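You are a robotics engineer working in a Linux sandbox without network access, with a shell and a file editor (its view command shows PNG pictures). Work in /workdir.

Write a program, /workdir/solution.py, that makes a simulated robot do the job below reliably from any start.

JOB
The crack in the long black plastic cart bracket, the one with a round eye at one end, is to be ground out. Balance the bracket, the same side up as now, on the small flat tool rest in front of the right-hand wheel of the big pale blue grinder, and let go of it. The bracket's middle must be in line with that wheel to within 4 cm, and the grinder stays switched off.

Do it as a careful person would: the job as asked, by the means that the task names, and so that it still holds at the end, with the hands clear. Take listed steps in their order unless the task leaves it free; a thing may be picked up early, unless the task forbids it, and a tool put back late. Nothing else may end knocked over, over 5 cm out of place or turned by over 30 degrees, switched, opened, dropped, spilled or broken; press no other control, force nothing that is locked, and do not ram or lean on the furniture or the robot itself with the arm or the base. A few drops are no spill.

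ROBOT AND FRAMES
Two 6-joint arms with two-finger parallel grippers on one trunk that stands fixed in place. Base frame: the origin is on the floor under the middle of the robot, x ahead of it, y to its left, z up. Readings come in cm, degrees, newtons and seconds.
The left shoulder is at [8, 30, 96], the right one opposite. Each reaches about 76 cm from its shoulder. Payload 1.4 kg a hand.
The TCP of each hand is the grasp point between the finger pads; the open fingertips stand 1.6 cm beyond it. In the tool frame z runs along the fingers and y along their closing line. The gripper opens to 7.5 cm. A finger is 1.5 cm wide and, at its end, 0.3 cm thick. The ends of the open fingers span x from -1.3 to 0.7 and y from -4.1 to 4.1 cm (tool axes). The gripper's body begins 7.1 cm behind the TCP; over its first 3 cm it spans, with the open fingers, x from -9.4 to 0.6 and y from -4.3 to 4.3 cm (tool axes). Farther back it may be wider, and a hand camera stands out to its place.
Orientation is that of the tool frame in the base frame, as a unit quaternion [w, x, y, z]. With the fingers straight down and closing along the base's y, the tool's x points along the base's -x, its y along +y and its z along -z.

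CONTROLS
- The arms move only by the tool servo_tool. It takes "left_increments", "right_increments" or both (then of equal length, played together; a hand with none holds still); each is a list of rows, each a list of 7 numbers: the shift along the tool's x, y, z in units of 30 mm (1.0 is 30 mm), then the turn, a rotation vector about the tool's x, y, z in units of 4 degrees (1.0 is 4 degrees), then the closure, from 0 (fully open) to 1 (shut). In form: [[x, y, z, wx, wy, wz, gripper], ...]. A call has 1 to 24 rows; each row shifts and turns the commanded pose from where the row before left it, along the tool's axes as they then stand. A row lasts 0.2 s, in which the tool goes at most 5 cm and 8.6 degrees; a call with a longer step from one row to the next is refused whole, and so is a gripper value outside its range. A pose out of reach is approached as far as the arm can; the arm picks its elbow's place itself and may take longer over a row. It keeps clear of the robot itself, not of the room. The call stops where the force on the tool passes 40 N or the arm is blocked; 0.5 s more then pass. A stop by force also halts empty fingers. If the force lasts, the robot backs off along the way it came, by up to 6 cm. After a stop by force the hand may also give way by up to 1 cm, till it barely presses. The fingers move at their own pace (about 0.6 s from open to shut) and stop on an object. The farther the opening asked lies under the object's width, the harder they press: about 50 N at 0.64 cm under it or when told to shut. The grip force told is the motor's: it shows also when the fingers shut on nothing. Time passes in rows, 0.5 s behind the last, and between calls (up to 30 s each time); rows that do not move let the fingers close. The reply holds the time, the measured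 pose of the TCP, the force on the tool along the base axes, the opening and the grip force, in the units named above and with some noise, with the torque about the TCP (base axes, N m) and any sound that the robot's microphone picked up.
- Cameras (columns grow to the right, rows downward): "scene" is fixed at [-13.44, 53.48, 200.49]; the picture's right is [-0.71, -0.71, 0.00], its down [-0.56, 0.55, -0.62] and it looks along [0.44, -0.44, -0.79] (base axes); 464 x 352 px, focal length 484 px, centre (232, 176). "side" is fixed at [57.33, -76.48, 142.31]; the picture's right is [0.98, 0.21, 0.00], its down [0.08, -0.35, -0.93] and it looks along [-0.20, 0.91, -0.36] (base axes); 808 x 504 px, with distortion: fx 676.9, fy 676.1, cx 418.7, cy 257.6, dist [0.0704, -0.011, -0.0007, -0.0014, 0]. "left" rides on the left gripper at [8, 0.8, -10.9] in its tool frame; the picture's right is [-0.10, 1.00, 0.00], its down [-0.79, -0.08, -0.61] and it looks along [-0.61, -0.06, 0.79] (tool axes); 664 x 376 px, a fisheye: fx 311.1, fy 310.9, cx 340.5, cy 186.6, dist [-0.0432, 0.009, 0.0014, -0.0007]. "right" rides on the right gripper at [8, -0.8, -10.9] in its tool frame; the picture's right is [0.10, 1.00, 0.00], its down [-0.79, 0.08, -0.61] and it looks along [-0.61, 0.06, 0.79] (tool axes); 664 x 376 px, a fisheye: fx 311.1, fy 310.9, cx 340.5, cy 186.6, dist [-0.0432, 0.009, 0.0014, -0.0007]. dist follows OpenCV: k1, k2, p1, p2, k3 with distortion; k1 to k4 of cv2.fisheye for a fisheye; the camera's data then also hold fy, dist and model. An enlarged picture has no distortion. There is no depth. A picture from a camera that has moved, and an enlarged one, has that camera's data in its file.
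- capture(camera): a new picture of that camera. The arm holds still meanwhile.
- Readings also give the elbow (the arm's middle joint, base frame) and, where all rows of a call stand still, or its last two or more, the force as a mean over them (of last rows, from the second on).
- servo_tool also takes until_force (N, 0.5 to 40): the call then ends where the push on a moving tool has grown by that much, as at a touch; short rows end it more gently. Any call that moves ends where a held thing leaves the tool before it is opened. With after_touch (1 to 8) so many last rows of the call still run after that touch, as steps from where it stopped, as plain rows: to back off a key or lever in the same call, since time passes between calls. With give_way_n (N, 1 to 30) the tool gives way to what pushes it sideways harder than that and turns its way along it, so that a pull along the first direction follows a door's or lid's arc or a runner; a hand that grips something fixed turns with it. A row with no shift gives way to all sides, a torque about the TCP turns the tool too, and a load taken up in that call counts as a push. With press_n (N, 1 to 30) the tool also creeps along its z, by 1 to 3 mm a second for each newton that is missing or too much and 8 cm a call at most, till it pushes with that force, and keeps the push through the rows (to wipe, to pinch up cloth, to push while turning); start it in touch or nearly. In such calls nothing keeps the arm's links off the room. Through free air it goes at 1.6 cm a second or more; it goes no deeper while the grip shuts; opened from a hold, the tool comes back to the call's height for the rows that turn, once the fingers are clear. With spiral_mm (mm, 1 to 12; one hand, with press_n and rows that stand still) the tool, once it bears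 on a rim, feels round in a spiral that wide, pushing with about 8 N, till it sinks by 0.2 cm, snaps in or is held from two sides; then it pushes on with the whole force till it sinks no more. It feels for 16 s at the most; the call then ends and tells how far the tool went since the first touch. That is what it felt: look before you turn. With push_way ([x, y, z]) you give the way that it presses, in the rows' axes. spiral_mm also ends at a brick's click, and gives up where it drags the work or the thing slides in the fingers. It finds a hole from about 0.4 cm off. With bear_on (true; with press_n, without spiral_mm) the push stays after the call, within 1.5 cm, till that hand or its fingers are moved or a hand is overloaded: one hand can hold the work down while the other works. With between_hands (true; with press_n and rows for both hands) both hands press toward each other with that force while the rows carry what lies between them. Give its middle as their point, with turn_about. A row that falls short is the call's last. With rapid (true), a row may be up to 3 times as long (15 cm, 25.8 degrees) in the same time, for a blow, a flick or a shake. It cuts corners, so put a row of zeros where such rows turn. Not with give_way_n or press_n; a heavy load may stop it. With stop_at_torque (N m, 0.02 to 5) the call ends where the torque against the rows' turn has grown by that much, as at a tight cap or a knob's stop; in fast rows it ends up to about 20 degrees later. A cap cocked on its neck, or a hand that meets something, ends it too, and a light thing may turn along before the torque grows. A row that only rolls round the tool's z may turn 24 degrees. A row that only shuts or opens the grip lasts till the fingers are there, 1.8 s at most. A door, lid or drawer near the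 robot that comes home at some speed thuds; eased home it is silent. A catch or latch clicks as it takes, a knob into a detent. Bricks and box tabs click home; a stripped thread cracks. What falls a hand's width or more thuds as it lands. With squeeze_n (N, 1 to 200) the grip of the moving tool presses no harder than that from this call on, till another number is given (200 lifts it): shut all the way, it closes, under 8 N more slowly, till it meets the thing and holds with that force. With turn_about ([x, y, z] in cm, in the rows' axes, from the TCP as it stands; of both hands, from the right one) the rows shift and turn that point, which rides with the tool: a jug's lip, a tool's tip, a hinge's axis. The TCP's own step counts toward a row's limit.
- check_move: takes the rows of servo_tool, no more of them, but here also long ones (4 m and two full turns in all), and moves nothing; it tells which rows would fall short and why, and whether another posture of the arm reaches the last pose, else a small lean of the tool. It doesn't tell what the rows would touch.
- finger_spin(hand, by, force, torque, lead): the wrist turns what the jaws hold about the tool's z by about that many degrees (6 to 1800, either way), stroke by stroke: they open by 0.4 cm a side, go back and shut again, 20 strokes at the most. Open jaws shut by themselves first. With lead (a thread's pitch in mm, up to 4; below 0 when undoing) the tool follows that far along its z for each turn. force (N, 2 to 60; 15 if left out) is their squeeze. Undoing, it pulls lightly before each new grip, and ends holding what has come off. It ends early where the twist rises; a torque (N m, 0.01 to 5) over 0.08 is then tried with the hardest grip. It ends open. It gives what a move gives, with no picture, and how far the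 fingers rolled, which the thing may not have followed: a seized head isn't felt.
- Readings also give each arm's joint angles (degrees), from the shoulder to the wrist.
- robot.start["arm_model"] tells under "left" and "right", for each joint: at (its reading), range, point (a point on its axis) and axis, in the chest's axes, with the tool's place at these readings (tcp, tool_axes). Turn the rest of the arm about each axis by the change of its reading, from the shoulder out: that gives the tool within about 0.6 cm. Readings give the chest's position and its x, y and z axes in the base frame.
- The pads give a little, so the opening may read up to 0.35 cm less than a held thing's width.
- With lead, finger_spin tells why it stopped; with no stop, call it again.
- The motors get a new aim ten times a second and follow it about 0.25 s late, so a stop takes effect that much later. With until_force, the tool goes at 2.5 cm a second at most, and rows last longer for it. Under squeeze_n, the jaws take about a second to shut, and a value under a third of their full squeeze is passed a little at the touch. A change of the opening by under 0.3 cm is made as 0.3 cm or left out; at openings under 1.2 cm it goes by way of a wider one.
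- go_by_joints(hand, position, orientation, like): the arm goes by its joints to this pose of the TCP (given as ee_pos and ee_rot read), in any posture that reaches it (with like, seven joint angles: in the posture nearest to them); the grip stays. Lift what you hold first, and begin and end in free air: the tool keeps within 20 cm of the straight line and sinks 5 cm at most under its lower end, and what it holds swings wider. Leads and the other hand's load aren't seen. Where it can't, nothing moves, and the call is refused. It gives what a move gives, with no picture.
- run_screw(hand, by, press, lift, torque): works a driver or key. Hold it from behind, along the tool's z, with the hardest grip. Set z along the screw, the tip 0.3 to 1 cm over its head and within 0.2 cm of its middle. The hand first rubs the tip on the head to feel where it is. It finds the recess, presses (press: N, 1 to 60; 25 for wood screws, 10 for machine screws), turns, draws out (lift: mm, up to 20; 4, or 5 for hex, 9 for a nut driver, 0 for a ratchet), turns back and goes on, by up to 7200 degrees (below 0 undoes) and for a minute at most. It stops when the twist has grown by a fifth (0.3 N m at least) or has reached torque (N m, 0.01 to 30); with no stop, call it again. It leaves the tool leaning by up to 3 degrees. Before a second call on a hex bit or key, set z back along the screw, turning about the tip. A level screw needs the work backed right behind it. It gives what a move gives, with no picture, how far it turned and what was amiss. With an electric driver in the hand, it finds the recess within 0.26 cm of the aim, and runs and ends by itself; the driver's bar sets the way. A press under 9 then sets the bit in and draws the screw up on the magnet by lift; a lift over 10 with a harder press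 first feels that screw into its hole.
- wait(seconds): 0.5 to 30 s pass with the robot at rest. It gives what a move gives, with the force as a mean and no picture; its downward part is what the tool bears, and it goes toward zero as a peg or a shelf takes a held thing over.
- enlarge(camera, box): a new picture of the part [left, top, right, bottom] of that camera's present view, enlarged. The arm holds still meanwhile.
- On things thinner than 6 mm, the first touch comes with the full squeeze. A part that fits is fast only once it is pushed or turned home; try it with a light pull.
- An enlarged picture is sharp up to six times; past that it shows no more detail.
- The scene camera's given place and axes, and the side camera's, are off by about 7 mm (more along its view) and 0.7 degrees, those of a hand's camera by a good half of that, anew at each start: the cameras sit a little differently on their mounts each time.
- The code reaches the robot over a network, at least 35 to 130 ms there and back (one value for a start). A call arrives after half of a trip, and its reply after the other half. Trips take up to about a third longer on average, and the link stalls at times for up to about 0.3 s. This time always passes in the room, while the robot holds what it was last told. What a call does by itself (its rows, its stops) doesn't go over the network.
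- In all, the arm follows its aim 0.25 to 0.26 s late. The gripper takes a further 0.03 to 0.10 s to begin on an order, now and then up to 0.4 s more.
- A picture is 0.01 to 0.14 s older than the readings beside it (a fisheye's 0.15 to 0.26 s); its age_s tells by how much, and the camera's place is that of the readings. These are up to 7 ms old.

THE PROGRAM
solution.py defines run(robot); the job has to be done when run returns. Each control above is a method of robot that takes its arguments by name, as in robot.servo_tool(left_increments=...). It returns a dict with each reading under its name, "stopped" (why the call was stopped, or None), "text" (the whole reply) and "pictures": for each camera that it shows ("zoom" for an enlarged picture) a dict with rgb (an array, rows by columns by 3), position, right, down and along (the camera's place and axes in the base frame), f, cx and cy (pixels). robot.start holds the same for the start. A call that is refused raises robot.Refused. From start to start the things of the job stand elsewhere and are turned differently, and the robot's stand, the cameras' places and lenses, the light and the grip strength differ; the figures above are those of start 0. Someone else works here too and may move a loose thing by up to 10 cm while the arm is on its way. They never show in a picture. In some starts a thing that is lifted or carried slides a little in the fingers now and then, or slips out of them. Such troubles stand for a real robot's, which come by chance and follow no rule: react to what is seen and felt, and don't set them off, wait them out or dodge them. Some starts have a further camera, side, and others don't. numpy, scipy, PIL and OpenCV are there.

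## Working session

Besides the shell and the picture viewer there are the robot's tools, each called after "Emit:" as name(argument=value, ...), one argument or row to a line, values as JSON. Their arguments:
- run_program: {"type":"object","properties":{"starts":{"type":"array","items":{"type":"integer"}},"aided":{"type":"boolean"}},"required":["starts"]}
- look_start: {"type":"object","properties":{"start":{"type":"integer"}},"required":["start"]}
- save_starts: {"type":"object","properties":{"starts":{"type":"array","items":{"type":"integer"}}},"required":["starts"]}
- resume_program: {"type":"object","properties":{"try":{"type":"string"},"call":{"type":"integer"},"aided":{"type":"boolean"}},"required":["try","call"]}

Start 0 reads:
time_s: 0.0
left_ee_pos: [30.65, 29.96, 88.47]
left_ee_rot: [0.002, 0.005, 1.0, 0.002]
left_contact_force: [0.2, -0.6, 0.1]
left_moment: [0.02, -0.01, -0.03]
left_opening: 7.49
left_finger_force: 0.1
left_joint angles: [0.3, 7.9, 0.0, 118.3, 53.6, 90.2, -0.3]
left_elbow: [11.6, 30.01, 122.09]
right_ee_pos: [39.66, -30.29, 88.43]
right_ee_rot: [-0.001, 0.0, 1.0, -0.003]
right_contact_force: [-1.4, -0.5, 0.3]
right_moment: [-0.04, 0.0, -0.01]
right_opening: 7.49
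right_finger_force: 0.0
right_joint angles: [-0.3, 26.8, 0.0, 93.4, 59.9, 90.4, -0.3]
right_elbow: [19.92, -30.1, 119.61]
chest position: [-0.01, -0.01, 96.02]
chest axes: [[1.0, 0.0, 0.0], [0.0, 1.0, 0.0], [0.0, 0.0, 1.0]]
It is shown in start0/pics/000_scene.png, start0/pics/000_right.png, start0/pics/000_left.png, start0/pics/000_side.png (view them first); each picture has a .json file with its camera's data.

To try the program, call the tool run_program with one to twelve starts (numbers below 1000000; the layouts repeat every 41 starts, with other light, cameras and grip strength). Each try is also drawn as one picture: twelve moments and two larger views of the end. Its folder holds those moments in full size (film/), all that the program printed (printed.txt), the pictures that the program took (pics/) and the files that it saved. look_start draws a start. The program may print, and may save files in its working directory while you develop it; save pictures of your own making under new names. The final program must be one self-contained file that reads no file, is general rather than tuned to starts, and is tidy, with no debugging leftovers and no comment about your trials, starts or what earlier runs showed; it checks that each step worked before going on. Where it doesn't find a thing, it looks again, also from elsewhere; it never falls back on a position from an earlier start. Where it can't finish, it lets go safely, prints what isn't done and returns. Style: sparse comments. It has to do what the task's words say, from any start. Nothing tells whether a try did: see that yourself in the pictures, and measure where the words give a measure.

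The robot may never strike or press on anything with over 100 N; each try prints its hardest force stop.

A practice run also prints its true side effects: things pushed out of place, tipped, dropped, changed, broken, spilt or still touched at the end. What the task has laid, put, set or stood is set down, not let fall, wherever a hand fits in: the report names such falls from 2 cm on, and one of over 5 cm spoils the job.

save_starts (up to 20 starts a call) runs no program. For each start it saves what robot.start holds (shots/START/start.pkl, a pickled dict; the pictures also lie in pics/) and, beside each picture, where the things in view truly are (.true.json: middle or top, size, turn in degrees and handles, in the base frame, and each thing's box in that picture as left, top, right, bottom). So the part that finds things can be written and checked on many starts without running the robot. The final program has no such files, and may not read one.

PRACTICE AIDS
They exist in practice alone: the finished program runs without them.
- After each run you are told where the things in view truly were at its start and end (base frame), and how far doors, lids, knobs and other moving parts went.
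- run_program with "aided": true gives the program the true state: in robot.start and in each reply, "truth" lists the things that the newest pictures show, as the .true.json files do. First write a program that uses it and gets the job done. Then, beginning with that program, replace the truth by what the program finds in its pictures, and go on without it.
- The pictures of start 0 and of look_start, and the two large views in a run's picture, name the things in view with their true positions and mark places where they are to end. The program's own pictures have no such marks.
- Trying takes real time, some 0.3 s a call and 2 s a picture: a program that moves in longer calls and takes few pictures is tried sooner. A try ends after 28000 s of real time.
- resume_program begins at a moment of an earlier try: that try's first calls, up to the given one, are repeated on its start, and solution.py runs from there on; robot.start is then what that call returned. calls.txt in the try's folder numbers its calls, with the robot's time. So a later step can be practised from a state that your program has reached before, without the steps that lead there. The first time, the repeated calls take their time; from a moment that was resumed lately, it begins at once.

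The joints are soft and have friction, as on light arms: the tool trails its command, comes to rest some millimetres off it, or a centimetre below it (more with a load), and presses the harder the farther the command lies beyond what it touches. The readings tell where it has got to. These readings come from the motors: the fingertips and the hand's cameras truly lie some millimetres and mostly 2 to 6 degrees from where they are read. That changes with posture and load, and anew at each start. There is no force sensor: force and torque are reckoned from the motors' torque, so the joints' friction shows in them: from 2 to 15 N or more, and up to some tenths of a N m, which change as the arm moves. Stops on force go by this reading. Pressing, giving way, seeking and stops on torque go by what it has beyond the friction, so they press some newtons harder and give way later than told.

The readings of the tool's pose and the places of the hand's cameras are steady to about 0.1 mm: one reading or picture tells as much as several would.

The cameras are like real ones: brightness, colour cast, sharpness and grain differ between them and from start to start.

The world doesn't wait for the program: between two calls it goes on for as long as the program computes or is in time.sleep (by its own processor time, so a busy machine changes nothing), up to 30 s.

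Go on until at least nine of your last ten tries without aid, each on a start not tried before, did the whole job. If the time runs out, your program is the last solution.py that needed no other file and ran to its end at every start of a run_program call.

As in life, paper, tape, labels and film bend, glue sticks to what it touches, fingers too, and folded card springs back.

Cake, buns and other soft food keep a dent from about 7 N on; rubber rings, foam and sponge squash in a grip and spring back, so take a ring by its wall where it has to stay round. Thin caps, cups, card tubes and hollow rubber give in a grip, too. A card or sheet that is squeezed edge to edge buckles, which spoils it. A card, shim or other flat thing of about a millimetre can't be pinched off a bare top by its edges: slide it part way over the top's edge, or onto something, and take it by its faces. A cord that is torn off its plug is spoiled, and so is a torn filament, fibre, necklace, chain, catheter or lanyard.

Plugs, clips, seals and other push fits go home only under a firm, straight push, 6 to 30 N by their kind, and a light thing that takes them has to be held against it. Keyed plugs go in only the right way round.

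```bash
cd /workdir; ls -laR . | head -60; cat start0/pics/*.json; nproc; free -g; python3 -c "import cv2, numpy, scipy; print(cv2.__version__, numpy.__version__, scipy.__version__)"; pip list 2>/dev/null | head -80
```

```text
.:
total 16
drwxr-xr-x  4 agent agent 4096 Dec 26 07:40 .
drwxr-xr-x 22 root  root  4096 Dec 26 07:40 ..
drwxr-xr-x  2 agent agent 4096 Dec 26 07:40 pics
drwxr-xr-x  3 agent agent 4096 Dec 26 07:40 start0

./pics:
total 8
drwxr-xr-x 2 agent agent 4096 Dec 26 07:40 .
drwxr-xr-x 4 agent agent 4096 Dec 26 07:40 ..

./start0:
total 12
drwxr-xr-x 3 agent agent 4096 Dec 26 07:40 .
drwxr-xr-x 4 agent agent 4096 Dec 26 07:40 ..
drwxr-xr-x 2 agent agent 4096 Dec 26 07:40 pics

./start0/pics:
total 1504
drwxr-xr-x 2 agent agent   4096 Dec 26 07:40 .
drwxr-xr-x 3 agent agent   4096 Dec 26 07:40 ..
-rw-r--r-- 1 agent agent    271 Jan  1  1970 000_left.json
-rw-r--r-- 1 agent agent 337692 Jan  1  1970 000_left.png
-rw-r--r-- 1 agent agent    272 Jan  1  1970 000_right.json
-rw-r--r-- 1 agent agent 310458 Jan  1  1970 000_right.png
-rw-r--r-- 1 agent agent    198 Jan  1  1970 000_scene.json
-rw-r--r-- 1 agent agent 319372 Jan  1  1970 000_scene.png
-rw-r--r-- 1 agent agent    272 Jan  1  1970 000_side.json
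-rw-r--r-- 1 agent agent 544401 Jan  1  1970 000_side.png
{"position": [22.44, 30.86, 99.42], "right": [0.1063, 0.9943, 0.0046], "down": [0.7844, -0.0867, 0.6141], "along": [0.6111, -0.0617, -0.7892], "f": 311.1, "cx": 340.5, "cy": 186.6, "fy": 310.9, "dist": [-0.0432, 0.009, 0.0014, -0.0007], "model": "fisheye", "age_s": 0.23}{"position": [31.66, -31.06, 99.5], "right": [-0.0984, 0.9951, -0.0057], "down": [0.7879, 0.0814, 0.6104], "along": [0.6079, 0.0556, -0.7921], "f": 311.1, "cx": 340.5, "cy": 186.6, "fy": 310.9, "dist": [-0.0432, 0.009, 0.0014, -0.0007], "model": "fisheye", "age_s": 0.174}{"position": [-13.44, 53.48, 200.49], "right": [-0.7061, -0.7081, 0.0], "down": [-0.5561, 0.5545, -0.6191], "along": [0.4384, -0.4372, -0.7853], "f": 483.6, "cx": 232.0, "cy": 176.0, "age_s": 0.049}{"position": [57.33, -76.48, 142.31], "right": [0.9766, 0.2149, 0.0], "down": [0.0773, -0.3516, -0.933], "along": [-0.2005, 0.9112, -0.36], "f": 676.9, "cx": 418.7, "cy": 257.6, "fy": 676.1, "dist": [0.0704, -0.011, -0.0007, -0.0014, 0], "model": "radial", "age_s": 0.047}2
               total        used        free      shared  buff/cache   available
Mem:               3           0           3           0           0           3
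Swap:              0           0           0
4.12.0 2.3.5 1.16.1
```

View /workdir/start0/pics/000_scene.png

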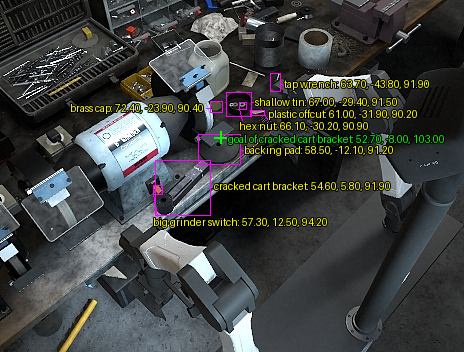

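View /workdir/start0/pics/000_right.png

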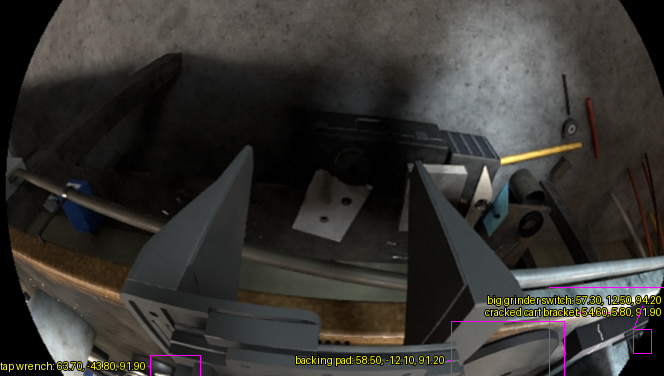

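View /workdir/start0/pics/000_left.png

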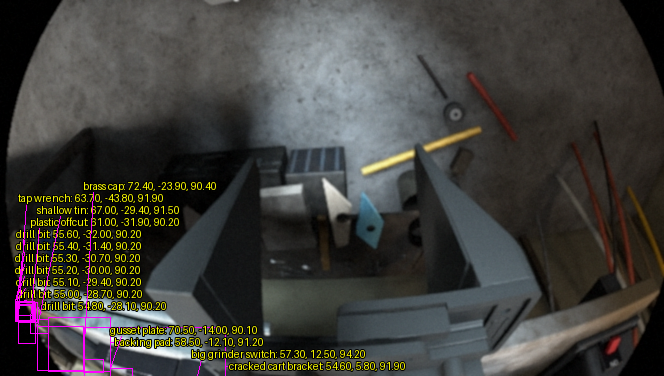

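View /workdir/start0/pics/000_side.png

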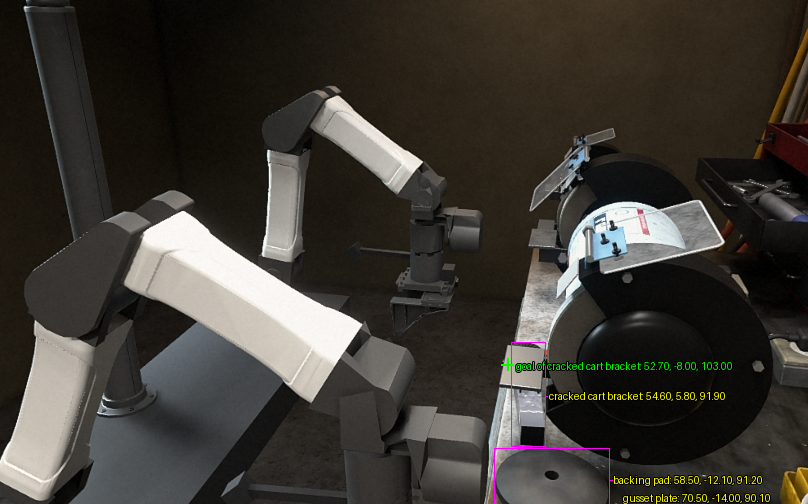

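Emit:
save_starts(
  starts=[0,1,2,3,4,5,6,7,8,9,10,11,12,13,14,15,16,17,18,19],
)

```text
shots/0: start.pkl, pics/000_scene.true.json, pics/000_right.true.json, pics/000_left.true.json, pics/000_side.true.json
shots/1: start.pkl, pics/000_scene.true.json, pics/000_right.true.json, pics/000_left.true.json, pics/000_side.true.json
shots/2: start.pkl, pics/000_scene.true.json, pics/000_right.true.json, pics/000_left.true.json, pics/000_side.true.json
shots/3: start.pkl, pics/000_scene.true.json, pics/000_right.true.json, pics/000_left.true.json, pics/000_side.true.json
shots/4: start.pkl, pics/000_scene.true.json, pics/000_right.true.json, pics/000_left.true.json, pics/000_side.true.json
shots/5: start.pkl, pics/000_scene.true.json, pics/000_right.true.json, pics/000_left.true.json, pics/000_side.true.json
shots/6: start.pkl, pics/000_scene.true.json, pics/000_right.true.json, pics/000_left.true.json, pics/000_side.true.json
shots/7: start.pkl, pics/000_scene.true.json, pics/000_right.true.json, pics/000_left.true.json, pics/000_side.true.json
shots/8: start.pkl, pics/000_scene.true.json, pics/000_right.true.json, pics/000_left.true.json, pics/000_side.true.json
shots/9: start.pkl, pics/000_scene.true.json, pics/000_right.true.json, pics/000_left.true.json, pics/000_side.true.json
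shots/10: start.pkl, pics/000_scene.true.json, pics/000_right.true.json, pics/000_left.true.json, pics/000_side.true.json
shots/11: start.pkl, pics/000_scene.true.json, pics/000_right.true.json, pics/000_left.true.json, pics/000_side.true.json
shots/12: start.pkl, pics/000_scene.true.json, pics/000_right.true.json, pics/000_left.true.json, pics/000_side.true.json
shots/13: start.pkl, pics/000_scene.true.json, pics/000_right.true.json, pics/000_left.true.json, pics/000_side.true.json
shots/14: start.pkl, pics/000_scene.true.json, pics/000_right.true.json, pics/000_left.true.json, pics/000_side.true.json
shots/15: start.pkl, pics/000_scene.true.json, pics/000_right.true.json, pics/000_left.true.json, pics/000_side.true.json
shots/16: start.pkl, pics/000_scene.true.json, pics/000_right.true.json, pics/000_left.true.json, pics/000_side.true.json
shots/17: start.pkl, pics/000_scene.true.json, pics/000_right.true.json, pics/000_left.true.json, pics/000_side.true.json
shots/18: start.pkl, pics/000_scene.true.json, pics/000_right.true.json, pics/000_left.true.json, pics/000_side.true.json
shots/19: start.pkl, pics/000_scene.true.json, pics/000_right.true.json, pics/000_left.true.json, pics/000_side.true.json
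```

Emit:
look_start(
  start=1,
)

```text
time_s: 0.0
left_ee_pos: [30.54, 30.03, 88.54]
left_ee_rot: [0.001, 0.0, 1.0, -0.004]
left_contact_force: [-0.3, 0.9, -1.0]
left_moment: [-0.01, 0.0, 0.0]
left_opening: 7.5
left_finger_force: 0.1
left_joint angles: [-0.3, 7.8, 0.0, 118.3, 53.8, 89.6, -0.2]
left_elbow: [11.59, 29.98, 122.22]
right_ee_pos: [39.76, -30.28, 88.43]
right_ee_rot: [0.001, 0.0, 1.0, -0.002]
right_contact_force: [-1.1, 0.2, 1.1]
right_moment: [0.01, -0.01, -0.01]
right_opening: 7.5
right_finger_force: 0.1
right_joint angles: [-0.3, 26.8, 0.0, 93.3, 59.8, 90.3, -0.4]
right_elbow: [19.89, -30.09, 119.6]
chest position: [-0.01, 0.0, 96.0]
chest axes: [[1.0, 0.0, 0.0], [0.0, 1.0, 0.0], [0.0, 0.0, 1.0]]
pictures: runs/002_start1/pics/000_scene.png, runs/002_start1/pics/000_right.png, runs/002_start1/pics/000_left.png, runs/002_start1/pics/000_side.png
```

Emit:
save_starts(
  starts=[20,21,22,23,24,25,26,27,28,29,30,31,32,33,34,35,36,37,38,39],
)

```text
shots/20: start.pkl, pics/000_scene.true.json, pics/000_right.true.json, pics/000_left.true.json, pics/000_side.true.json
shots/21: start.pkl, pics/000_scene.true.json, pics/000_right.true.json, pics/000_left.true.json, pics/000_side.true.json
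shots/22: start.pkl, pics/000_scene.true.json, pics/000_right.true.json, pics/000_left.true.json, pics/000_side.true.json
shots/23: start.pkl, pics/000_scene.true.json, pics/000_right.true.json, pics/000_left.true.json, pics/000_side.true.json
shots/24: start.pkl, pics/000_scene.true.json, pics/000_right.true.json, pics/000_left.true.json, pics/000_side.true.json
shots/25: start.pkl, pics/000_scene.true.json, pics/000_right.true.json, pics/000_left.true.json, pics/000_side.true.json
shots/26: start.pkl, pics/000_scene.true.json, pics/000_right.true.json, pics/000_left.true.json, pics/000_side.true.json
shots/27: start.pkl, pics/000_scene.true.json, pics/000_right.true.json, pics/000_left.true.json, pics/000_side.true.json
shots/28: start.pkl, pics/000_scene.true.json, pics/000_right.true.json, pics/000_left.true.json, pics/000_side.true.json
shots/29: start.pkl, pics/000_scene.true.json, pics/000_right.true.json, pics/000_left.true.json, pics/000_side.true.json
shots/30: start.pkl, pics/000_scene.true.json, pics/000_right.true.json, pics/000_left.true.json, pics/000_side.true.json
shots/31: start.pkl, pics/000_scene.true.json, pics/000_right.true.json, pics/000_left.true.json, pics/000_side.true.json
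shots/32: start.pkl, pics/000_scene.true.json, pics/000_right.true.json, pics/000_left.true.json, pics/000_side.true.json
shots/33: start.pkl, pics/000_scene.true.json, pics/000_right.true.json, pics/000_left.true.json, pics/000_side.true.json
shots/34: start.pkl, pics/000_scene.true.json, pics/000_right.true.json, pics/000_left.true.json, pics/000_side.true.json
shots/35: start.pkl, pics/000_scene.true.json, pics/000_right.true.json, pics/000_left.true.json, pics/000_side.true.json
shots/36: start.pkl, pics/000_scene.true.json, pics/000_right.true.json, pics/000_left.true.json, pics/000_side.true.json
shots/37: start.pkl, pics/000_scene.true.json, pics/000_right.true.json, pics/000_left.true.json, pics/000_side.true.json
shots/38: start.pkl, pics/000_scene.true.json, pics/000_right.true.json, pics/000_left.true.json, pics/000_side.true.json
shots/39: start.pkl, pics/000_scene.true.json, pics/000_right.true.json, pics/000_left.true.json, pics/000_side.true.json
```

Emit:
save_starts(
  starts=[40,41,42,43,44,45,46,47,48,49,50,51,52,53,54,55,56,57,58,59],
)

```text
shots/40: start.pkl, pics/000_scene.true.json, pics/000_right.true.json, pics/000_left.true.json, pics/000_side.true.json
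shots/41: start.pkl, pics/000_scene.true.json, pics/000_right.true.json, pics/000_left.true.json, pics/000_side.true.json
shots/42: start.pkl, pics/000_scene.true.json, pics/000_right.true.json, pics/000_left.true.json, pics/000_side.true.json
shots/43: start.pkl, pics/000_scene.true.json, pics/000_right.true.json, pics/000_left.true.json, pics/000_side.true.json
shots/44: start.pkl, pics/000_scene.true.json, pics/000_right.true.json, pics/000_left.true.json, pics/000_side.true.json
shots/45: start.pkl, pics/000_scene.true.json, pics/000_right.true.json, pics/000_left.true.json, pics/000_side.true.json
shots/46: start.pkl, pics/000_scene.true.json, pics/000_right.true.json, pics/000_left.true.json, pics/000_side.true.json
shots/47: start.pkl, pics/000_scene.true.json, pics/000_right.true.json, pics/000_left.true.json, pics/000_side.true.json
shots/48: start.pkl, pics/000_scene.true.json, pics/000_right.true.json, pics/000_left.true.json, pics/000_side.true.json
shots/49: start.pkl, pics/000_scene.true.json, pics/000_right.true.json, pics/000_left.true.json, pics/000_side.true.json
shots/50: start.pkl, pics/000_scene.true.json, pics/000_right.true.json, pics/000_left.true.json, pics/000_side.true.json
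shots/51: start.pkl, pics/000_scene.true.json, pics/000_right.true.json, pics/000_left.true.json, pics/000_side.true.json
shots/52: start.pkl, pics/000_scene.true.json, pics/000_right.true.json, pics/000_left.true.json, pics/000_side.true.json
shots/53: start.pkl, pics/000_scene.true.json, pics/000_right.true.json, pics/000_left.true.json, pics/000_side.true.json
shots/54: start.pkl, pics/000_scene.true.json, pics/000_right.true.json, pics/000_left.true.json, pics/000_side.true.json
shots/55: start.pkl, pics/000_scene.true.json, pics/000_right.true.json, pics/000_left.true.json, pics/000_side.true.json
shots/56: start.pkl, pics/000_scene.true.json, pics/000_right.true.json, pics/000_left.true.json, pics/000_side.true.json
shots/57: start.pkl, pics/000_scene.true.json, pics/000_right.true.json, pics/000_left.true.json, pics/000_side.true.json
shots/58: start.pkl, pics/000_scene.true.json, pics/000_right.true.json, pics/000_left.true.json, pics/000_side.true.json
shots/59: start.pkl, pics/000_scene.true.json, pics/000_right.true.json, pics/000_left.true.json, pics/000_side.true.json
```

```bash
cd /workdir; mkdir -p tmp; cat > tmp/list.py <<'E'
import pickle,json,glob,numpy as np
for s in range(60):
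    try: d=pickle.load(open(f'shots/{s}/start.pkl','rb'))
    except: continue
    T={}
    for f in glob.glob(f'shots/{s}/pics/*.true.json'):
        for t in json.load(open(f))['things']: T[t['name']]=t
    b=T.get('cracked cart bracket'); sw=T.get('big grinder switch'); p=T.get('backing pad')
    sc=d['pictures']['scene']
    print(s,b and (b['centre'],b['size'],b['yaw']), 'sw',sw and (sw['pivot'],sw['axis']),'pad',p and p['centre'], 'side' in d['pictures'], sc['position'],sc['f'],sc['rgb'].shape, d['left_ee_pos'],d['right_ee_pos'],d['chest position'])
E
python3 tmp/list.py
```

```text
0 ([54.6, 5.8, 91.9], [20.2, 4.8, 3.8], -83.0) sw ([58.4, 12.5, 94.7], [0.0, 1.0, 0.0]) pad [58.5, -12.1, 91.2] True [-13.44  53.48 200.49] 483.6 (352, 464, 3) [30.65, 29.96, 88.47] [39.66, -30.29, 88.43] [-0.01, -0.01, 96.02]
1 ([48.7, 15.0, 91.9], [20.2, 4.8, 3.8], 89.0) sw ([53.4, 12.5, 94.7], [0.0, 1.0, 0.0]) pad [53.5, -12.1, 91.2] True [ 11.2  -40.99 177.59] 483.6 (352, 464, 3) [30.54, 30.03, 88.54] [39.76, -30.28, 88.43] [-0.01, 0.0, 96.0]
2 ([58.4, 9.1, 91.9], [20.2, 4.8, 3.8], -90.0) sw ([63.4, 12.5, 94.7], [0.0, 1.0, 0.0]) pad [63.5, -12.1, 91.2] True [ 10.51 -59.55 154.84] 377.6 (352, 464, 3) [39.31, 30.26, 89.01] [39.81, -30.01, 88.45] [0.01, -0.01, 96.0]
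3 ([49.7, 6.6, 91.9], [20.2, 4.8, 3.8], 92.0) sw ([53.4, 12.5, 94.7], [0.0, 1.0, 0.0]) pad [53.5, -12.1, 91.2] True [ 11.92  51.   170.11] 355.5 (352, 464, 3) [30.66, 30.02, 88.57] [39.38, -29.74, 88.46] [-0.02, -0.01, 96.0]
4 ([58.8, 12.6, 91.9], [20.2, 4.8, 3.8], 92.0) sw ([63.4, 12.5, 94.7], [0.0, 1.0, 0.0]) pad [63.5, -12.1, 91.2] True [ -1.44 -55.17 202.33] 483.6 (352, 464, 3) [39.7, 29.99, 88.57] [39.77, -29.86, 88.47] [0.01, 0.0, 96.01]
5 ([54.9, 4.3, 91.9], [20.2, 4.8, 3.8], 89.0) sw None pad [58.5, -17.1, 91.2] True [ -4.16 -47.44 161.69] 438.0 (352, 464, 3) [30.49, 30.13, 88.55] [39.74, -30.22, 88.43] [0.0, 0.0, 96.01]
6 ([49.0, 7.6, 91.9], [20.2, 4.8, 3.8], -93.0) sw ([53.4, 12.5, 94.7], [0.0, 1.0, 0.0]) pad [53.5, -12.1, 91.2] True [ 13.46  44.88 175.49] 365.6 (352, 464, 3) [30.56, 30.0, 88.52] [39.42, -30.07, 88.46] [0.01, 0.01, 95.99]
7 ([54.6, 22.4, 91.9], [20.2, 4.8, 3.8], 86.0) sw ([58.4, 17.5, 94.7], [0.0, 1.0, 0.0]) pad [58.5, -7.1, 91.2] True [ 15.69 -94.61 173.79] 483.6 (352, 464, 3) [39.84, 30.1, 88.57] [39.86, -29.97, 88.43] [0.01, 0.0, 96.0]
8 ([54.2, 16.1, 91.9], [20.2, 4.8, 3.8], -94.0) sw ([58.4, 12.5, 94.7], [0.0, 1.0, 0.0]) pad [58.5, -12.1, 91.2] True [  0.61  55.67 206.59] 483.6 (352, 464, 3) [30.34, 30.05, 88.72] [39.65, -30.06, 88.45] [0.01, -0.0, 96.01]
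9 ([55.3, 5.9, 91.9], [20.2, 4.8, 3.8], 88.0) sw ([58.4, 12.5, 94.7], [0.0, 1.0, 0.0]) pad [58.5, -12.1, 91.2] True [ 21.9   56.82 168.48] 483.6 (352, 464, 3) [30.31, 30.05, 89.06] [39.82, -30.01, 88.56] [0.0, 0.02, 96.0]
10 ([54.6, 21.1, 91.9], [20.2, 4.8, 3.8], 84.0) sw ([58.4, 17.5, 94.7], [0.0, 1.0, 0.0]) pad None True [ 19.34 -63.16 157.61] 373.5 (352, 464, 3) [39.83, 29.83, 88.61] [39.69, -30.25, 88.44] [0.0, 0.01, 96.0]
11 ([59.0, 10.2, 91.9], [20.2, 4.8, 3.8], 85.0) sw ([63.4, 12.5, 94.7], [0.0, 1.0, 0.0]) pad [63.5, -12.1, 91.2] True [  2.34 -61.85 200.11] 483.6 (352, 464, 3) [39.79, 30.01, 88.59] [39.78, -30.14, 88.43] [-0.0, -0.01, 96.0]
12 ([54.5, 10.2, 91.9], [20.2, 4.8, 3.8], 93.0) sw ([58.4, 12.5, 94.7], [0.0, 1.0, 0.0]) pad [58.5, -12.1, 91.2] True [ 20.15  48.8  175.05] 356.2 (352, 464, 3) [30.66, 30.04, 88.51] [39.7, -30.29, 88.44] [0.0, -0.01, 96.0]
13 ([49.6, 4.8, 91.9], [20.2, 4.8, 3.8], -87.0) sw None pad [53.5, -17.1, 91.2] True [ 11.85 -53.46 168.45] 455.9 (352, 464, 3) [30.5, 29.98, 88.44] [39.9, -30.34, 88.46] [-0.0, 0.01, 96.01]
14 ([54.5, 14.0, 91.9], [20.2, 4.8, 3.8], 89.0) sw ([58.4, 17.5, 94.7], [0.0, 1.0, 0.0]) pad [58.5, -7.1, 91.2] True [  8.49 -60.68 154.49] 375.1 (352, 464, 3) [39.73, 29.95, 88.5] [39.68, -30.29, 88.42] [0.0, 0.0, 95.99]
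15 ([59.0, 6.2, 91.9], [20.2, 4.8, 3.8], -94.0) sw ([63.4, 7.5, 94.7], [0.0, 1.0, 0.0]) pad [63.5, -17.1, 91.2] True [ 11.6   41.01 172.87] 483.6 (352, 464, 3) [39.8, 30.06, 88.56] [39.73, -29.69, 88.46] [-0.02, -0.0, 95.99]
16 ([49.1, 12.3, 91.9], [20.2, 4.8, 3.8], -89.0) sw ([53.4, 17.5, 94.7], [0.0, 1.0, 0.0]) pad None True [ 19.65 -43.95 177.48] 426.2 (352, 464, 3) [30.75, 29.98, 88.54] [39.71, -29.83, 88.45] [0.0, 0.01, 96.01]
17 ([59.6, 8.3, 91.9], [20.2, 4.8, 3.8], -87.0) sw ([63.4, 12.5, 94.7], [0.0, 1.0, 0.0]) pad [63.5, -12.1, 91.2] True [ 21.69 -65.03 153.98] 374.8 (352, 464, 3) [39.76, 29.77, 88.57] [39.78, -29.71, 88.43] [-0.0, 0.01, 96.0]
18 ([48.5, 6.4, 91.9], [20.2, 4.8, 3.8], -91.0) sw ([53.4, 12.5, 94.7], [0.0, 1.0, 0.0]) pad [53.5, -12.1, 91.2] True [-14.99 -60.53 197.02] 483.6 (352, 464, 3) [30.24, 30.11, 88.72] [39.8, -30.33, 88.43] [0.01, -0.01, 95.99]
19 ([53.9, 9.1, 91.9], [20.2, 4.8, 3.8], 89.0) sw ([58.4, 12.5, 94.7], [0.0, 1.0, 0.0]) pad [58.5, -12.1, 91.2] True [-12.08  58.63 198.24] 483.6 (352, 464, 3) [30.71, 29.95, 88.52] [39.75, -30.28, 88.42] [-0.01, 0.01, 96.0]
20 ([54.0, 12.4, 91.9], [20.2, 4.8, 3.8], -94.0) sw ([58.4, 17.5, 94.7], [0.0, 1.0, 0.0]) pad [58.5, -7.1, 91.2] True [ 52.96  47.4  177.03] 467.7 (352, 464, 3) [39.9, 30.27, 88.6] [39.42, -29.99, 88.46] [-0.0, 0.0, 95.99]
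21 ([49.0, 13.1, 91.9], [20.2, 4.8, 3.8], -90.0) sw ([53.4, 17.5, 94.7], [0.0, 1.0, 0.0]) pad [53.5, -7.1, 91.2] True [ -4.11 -69.41 196.15] 483.6 (352, 464, 3) [30.63, 30.18, 88.53] [39.9, -30.28, 88.44] [-0.01, 0.0, 96.02]
22 ([59.0, 8.1, 91.9], [20.2, 4.8, 3.8], -90.0) sw ([63.4, 12.5, 94.7], [0.0, 1.0, 0.0]) pad [63.5, -12.1, 91.2] True [ 10.13 -86.92 180.84] 483.6 (352, 464, 3) [39.8, 30.04, 88.56] [39.38, -30.08, 88.47] [-0.0, -0.0, 96.01]
23 ([49.0, 8.1, 91.9], [20.2, 4.8, 3.8], -90.0) sw None pad [53.5, -12.1, 91.2] True [ 13.03 -54.29 167.98] 437.7 (352, 464, 3) [30.73, 30.19, 88.55] [39.73, -30.16, 88.43] [0.01, 0.01, 96.0]
24 ([54.0, 3.1, 91.9], [20.2, 4.8, 3.8], -90.0) sw None pad [58.5, -17.1, 91.2] True [-11.49  54.03 201.75] 483.6 (352, 464, 3) [30.49, 30.02, 88.51] [39.4, -30.04, 88.44] [-0.02, 0.01, 96.01]
25 ([54.0, 8.1, 91.9], [20.2, 4.8, 3.8], -90.0) sw ([58.4, 12.5, 94.7], [0.0, 1.0, 0.0]) pad [58.5, -12.1, 91.2] True [  0.38 116.32 210.03] 483.6 (352, 464, 3) [30.5, 30.03, 88.46] [39.76, -29.72, 88.29] [-0.0, 0.01, 95.99]
26 ([49.0, 13.1, 91.9], [20.2, 4.8, 3.8], -90.0) sw ([53.4, 17.5, 94.7], [0.0, 1.0, 0.0]) pad [53.5, -7.1, 91.2] True [  7.26 -94.02 174.5 ] 483.6 (352, 464, 3) [30.51, 30.0, 88.47] [39.73, -30.1, 88.46] [-0.01, -0.0, 96.03]
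27 ([59.0, 8.1, 91.9], [20.2, 4.8, 3.8], -90.0) sw ([63.4, 12.5, 94.7], [0.0, 1.0, 0.0]) pad [63.5, -12.1, 91.2] True [ 22.15 -53.82 167.95] 408.7 (352, 464, 3) [39.76, 30.04, 88.54] [39.9, -29.85, 88.47] [0.01, -0.0, 96.0]
28 ([49.0, 8.1, 91.9], [20.2, 4.8, 3.8], -90.0) sw None pad [53.5, -12.1, 91.2] True [ 38.64  70.32 152.83] 455.4 (352, 464, 3) [30.31, 29.8, 89.01] [39.82, -30.26, 88.45] [0.0, -0.01, 96.0]
29 ([54.0, 3.1, 91.9], [20.2, 4.8, 3.8], -90.0) sw None pad [58.5, -17.1, 91.2] True [ 11.92  81.   192.01] 483.6 (352, 464, 3) [30.53, 30.01, 88.53] [39.62, -30.27, 88.44] [0.01, 0.01, 96.0]
30 ([54.0, 8.1, 91.9], [20.2, 4.8, 3.8], -90.0) sw ([58.4, 12.5, 94.7], [0.0, 1.0, 0.0]) pad [58.5, -12.1, 91.2] True [-15.49  53.61 199.74] 483.6 (352, 464, 3) [30.54, 30.19, 88.43] [39.87, -30.28, 88.44] [0.01, -0.0, 96.01]
31 ([59.0, 8.1, 91.9], [20.2, 4.8, 3.8], -90.0) sw ([63.4, 12.5, 94.7], [0.0, 1.0, 0.0]) pad [63.5, -12.1, 91.2] True [ 10.91 -51.42 164.12] 396.3 (352, 464, 3) [39.69, 29.73, 88.5] [39.76, -30.04, 88.45] [0.01, 0.01, 96.0]
32 ([49.0, 8.1, 91.9], [20.2, 4.8, 3.8], -90.0) sw ([53.4, 12.5, 94.7], [0.0, 1.0, 0.0]) pad [53.5, -12.1, 91.2] True [-11.01 -52.25 203.83] 483.6 (352, 464, 3) [30.34, 30.01, 89.21] [39.77, -30.12, 88.41] [0.02, -0.02, 96.0]
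33 ([54.0, 3.1, 91.9], [20.2, 4.8, 3.8], -90.0) sw ([58.4, 7.5, 94.7], [0.0, 1.0, 0.0]) pad [58.5, -17.1, 91.2] True [  8.76  59.52 158.78] 335.3 (352, 464, 3) [30.82, 29.99, 88.51] [39.82, -30.3, 88.45] [0.0, -0.01, 95.99]
34 ([54.0, 8.1, 91.9], [20.2, 4.8, 3.8], -90.0) sw ([58.4, 12.5, 94.7], [0.0, 1.0, 0.0]) pad [58.5, -12.1, 91.2] True [ 12.74  95.06 175.27] 483.6 (352, 464, 3) [30.68, 30.23, 88.43] [39.72, -29.93, 88.43] [0.0, 0.01, 96.02]
35 ([54.0, 3.1, 91.9], [20.2, 4.8, 3.8], -90.0) sw None pad [58.5, -17.1, 91.2] True [ 14.13 -61.11 160.47] 421.4 (352, 464, 3) [30.71, 30.21, 88.47] [39.64, -30.08, 88.43] [-0.0, 0.0, 96.0]
36 ([54.0, 8.1, 91.9], [20.2, 4.8, 3.8], -90.0) sw ([58.4, 12.5, 94.7], [0.0, 1.0, 0.0]) pad [58.5, -12.1, 91.2] True [ 12.8   49.22 171.63] 350.7 (352, 464, 3) [30.68, 30.01, 88.46] [39.74, -30.33, 88.43] [-0.01, -0.01, 96.0]
37 ([54.0, 8.1, 91.9], [20.2, 4.8, 3.8], -90.0) sw ([58.4, 12.5, 94.7], [0.0, 1.0, 0.0]) pad [58.5, -12.1, 91.2] True [  6.09  57.25 159.48] 343.8 (352, 464, 3) [30.65, 29.96, 88.53] [39.8, -29.89, 88.46] [-0.01, -0.01, 96.02]
38 ([54.0, 8.1, 91.9], [20.2, 4.8, 3.8], -90.0) sw None pad [58.5, -12.1, 91.2] True [ 17.09 -50.74 172.16] 433.7 (352, 464, 3) [30.52, 30.25, 88.44] [39.72, -29.96, 88.41] [-0.0, 0.03, 96.0]
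39 ([54.0, 8.1, 91.9], [20.2, 4.8, 3.8], -90.0) sw ([58.4, 12.5, 94.7], [0.0, 1.0, 0.0]) pad [58.5, -12.1, 91.2] True [ 18.43  43.43 178.11] 361.8 (352, 464, 3) [30.75, 30.01, 88.51] [39.82, -30.04, 88.44] [-0.01, 0.01, 95.98]
40 ([54.0, 8.1, 91.9], [20.2, 4.8, 3.8], -90.0) sw ([58.4, 12.5, 94.7], [0.0, 1.0, 0.0]) pad [58.5, -12.1, 91.2] True [ -7.63 -81.97 180.63] 483.6 (352, 464, 3) [30.85, 29.79, 88.5] [39.65, -30.29, 88.42] [-0.0, 0.0, 96.0]
41 ([54.6, 5.8, 91.9], [20.2, 4.8, 3.8], -83.0) sw ([58.4, 12.5, 94.7], [0.0, 1.0, 0.0]) pad [58.5, -12.1, 91.2] True [  9.1   50.43 168.28] 347.8 (352, 464, 3) [30.67, 29.97, 88.48] [39.66, -30.3, 88.44] [0.0, -0.02, 96.0]
42 ([48.7, 15.0, 91.9], [20.2, 4.8, 3.8], 89.0) sw ([53.4, 12.5, 94.7], [0.0, 1.0, 0.0]) pad [53.5, -12.1, 91.2] True [  2.15 -46.3  169.55] 451.5 (352, 464, 3) [30.55, 30.02, 88.46] [39.73, -30.3, 88.45] [-0.0, 0.01, 96.0]
43 ([58.4, 9.1, 91.9], [20.2, 4.8, 3.8], -90.0) sw ([63.4, 12.5, 94.7], [0.0, 1.0, 0.0]) pad [63.5, -12.1, 91.2] True [ 13.92 -55.4  162.29] 390.6 (352, 464, 3) [39.34, 29.78, 89.08] [39.81, -30.03, 88.44] [-0.01, 0.01, 96.0]
44 ([49.7, 6.6, 91.9], [20.2, 4.8, 3.8], 92.0) sw ([53.4, 12.5, 94.7], [0.0, 1.0, 0.0]) pad [53.5, -12.1, 91.2] True [  9.48  43.92 174.35] 483.6 (352, 464, 3) [30.75, 29.8, 88.54] [39.39, -30.07, 88.43] [0.01, -0.0, 95.99]
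45 ([58.8, 12.6, 91.9], [20.2, 4.8, 3.8], 92.0) sw ([63.4, 12.5, 94.7], [0.0, 1.0, 0.0]) pad [63.5, -12.1, 91.2] True [  9.84 -47.89 167.04] 403.8 (352, 464, 3) [39.73, 30.12, 88.51] [39.75, -30.34, 88.45] [0.01, 0.01, 96.01]
46 ([54.9, 4.3, 91.9], [20.2, 4.8, 3.8], 89.0) sw None pad [58.5, -17.1, 91.2] True [ -1.5  -82.3  183.88] 483.6 (352, 464, 3) [30.53, 30.24, 88.56] [39.75, -29.92, 88.41] [-0.02, 0.0, 96.0]
47 ([49.0, 7.6, 91.9], [20.2, 4.8, 3.8], -93.0) sw ([53.4, 12.5, 94.7], [0.0, 1.0, 0.0]) pad [53.5, -12.1, 91.2] True [ 21.86  55.47 169.63] 355.5 (352, 464, 3) [30.58, 30.07, 88.48] [39.54, -30.13, 88.43] [0.01, -0.01, 95.99]
48 ([54.6, 22.4, 91.9], [20.2, 4.8, 3.8], 86.0) sw ([58.4, 17.5, 94.7], [0.0, 1.0, 0.0]) pad None True [ 31.09 -49.42 175.61] 374.8 (352, 464, 3) [39.79, 30.03, 88.6] [39.87, -30.17, 88.46] [-0.01, 0.01, 96.01]
49 ([54.2, 16.1, 91.9], [20.2, 4.8, 3.8], -94.0) sw ([58.4, 12.5, 94.7], [0.0, 1.0, 0.0]) pad [58.5, -12.1, 91.2] True [  4.5  -90.88 176.87] 483.6 (352, 464, 3) [30.5, 30.18, 88.77] [39.66, -30.28, 88.43] [0.0, 0.01, 95.99]
50 ([55.3, 5.9, 91.9], [20.2, 4.8, 3.8], 88.0) sw ([58.4, 12.5, 94.7], [0.0, 1.0, 0.0]) pad [58.5, -12.1, 91.2] True [  6.74  43.58 172.42] 483.6 (352, 464, 3) [30.24, 30.11, 89.01] [39.78, -29.89, 88.47] [0.0, -0.01, 96.01]
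51 ([54.6, 21.1, 91.9], [20.2, 4.8, 3.8], 84.0) sw ([58.4, 17.5, 94.7], [0.0, 1.0, 0.0]) pad [58.5, -7.1, 91.2] True [  7.21 -59.05 154.85] 376.5 (352, 464, 3) [39.76, 29.96, 88.49] [39.7, -30.0, 88.44] [0.01, -0.02, 96.0]
52 ([59.0, 10.2, 91.9], [20.2, 4.8, 3.8], 85.0) sw ([63.4, 12.5, 94.7], [0.0, 1.0, 0.0]) pad [63.5, -12.1, 91.2] True [ 12.83 -47.53 169.07] 409.6 (352, 464, 3) [39.78, 30.33, 88.56] [39.77, -30.3, 88.46] [-0.0, 0.02, 96.01]
53 ([54.5, 10.2, 91.9], [20.2, 4.8, 3.8], 93.0) sw ([58.4, 12.5, 94.7], [0.0, 1.0, 0.0]) pad [58.5, -12.1, 91.2] True [-14.61 -61.66 194.8 ] 483.6 (352, 464, 3) [30.61, 29.96, 88.46] [39.74, -30.29, 88.43] [0.0, -0.0, 95.98]
54 ([49.6, 4.8, 91.9], [20.2, 4.8, 3.8], -87.0) sw None pad [53.5, -17.1, 91.2] True [  2.14 -34.51 176.85] 483.6 (352, 464, 3) [30.58, 30.08, 88.49] [39.89, -30.09, 88.47] [0.0, -0.01, 95.99]
55 ([54.5, 14.0, 91.9], [20.2, 4.8, 3.8], 89.0) sw ([58.4, 17.5, 94.7], [0.0, 1.0, 0.0]) pad [58.5, -7.1, 91.2] True [ 13.64 -55.8  163.16] 386.8 (352, 464, 3) [39.67, 29.97, 88.42] [39.7, -29.89, 88.4] [-0.0, -0.01, 95.99]
56 ([59.0, 6.2, 91.9], [20.2, 4.8, 3.8], -94.0) sw ([63.4, 7.5, 94.7], [0.0, 1.0, 0.0]) pad [63.5, -17.1, 91.2] True [ 19.01 -64.82 153.33] 384.5 (352, 464, 3) [39.83, 29.74, 88.63] [39.77, -30.04, 88.57] [-0.02, 0.01, 96.0]
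57 ([49.1, 12.3, 91.9], [20.2, 4.8, 3.8], -89.0) sw ([53.4, 17.5, 94.7], [0.0, 1.0, 0.0]) pad [53.5, -7.1, 91.2] True [ 16.88 -85.13 189.01] 483.6 (352, 464, 3) [30.79, 29.77, 88.56] [39.7, -30.22, 88.47] [-0.01, -0.01, 95.99]
58 ([59.6, 8.3, 91.9], [20.2, 4.8, 3.8], -87.0) sw ([63.4, 12.5, 94.7], [0.0, 1.0, 0.0]) pad [63.5, -12.1, 91.2] True [  1.14 -49.   157.83] 388.8 (352, 464, 3) [39.7, 29.97, 88.54] [39.79, -29.69, 88.45] [0.01, 0.01, 96.0]
59 ([48.5, 6.4, 91.9], [20.2, 4.8, 3.8], -91.0) sw ([53.4, 12.5, 94.7], [0.0, 1.0, 0.0]) pad [53.5, -12.1, 91.2] True [ 37.05  68.39 156.34] 470.4 (352, 464, 3) [30.24, 30.03, 88.79] [39.81, -30.07, 88.45] [-0.0, 0.0, 96.0]
```

```bash
cd /workdir; cat > tmp/mont.py <<'E'
import pickle,sys,numpy as np,cv2
cam=sys.argv[1]; starts=[int(a) for a in sys.argv[4:]]; cols=int(sys.argv[3])
ims=[]
for s in starts:
    d=pickle.load(open(f'shots/{s}/start.pkl','rb'))
    im=d['pictures'][cam]['rgb'][...,::-1].copy()
    cv2.putText(im,str(s),(5,20),0,0.7,(0,255,255),2); ims.append(im)
h=max(i.shape[0] for i in ims);w=max(i.shape[1] for i in ims)
ims=[cv2.copyMakeBorder(i,0,h-i.shape[0],0,w-i.shape[1],0) for i in ims]
while len(ims)%cols: ims.append(ims[0]*0)
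cv2.imwrite(sys.argv[2],np.vstack([np.hstack(ims[i:i+cols]) for i in range(0,len(ims),cols)]))
E
python3 tmp/mont.py scene tmp/a.png 4 0 1 2 3 4 5 6 7 8 9 10 11; python3 tmp/mont.py side tmp/b.png 2 1 2 3 4 5 6
```

```text
(no output)
```

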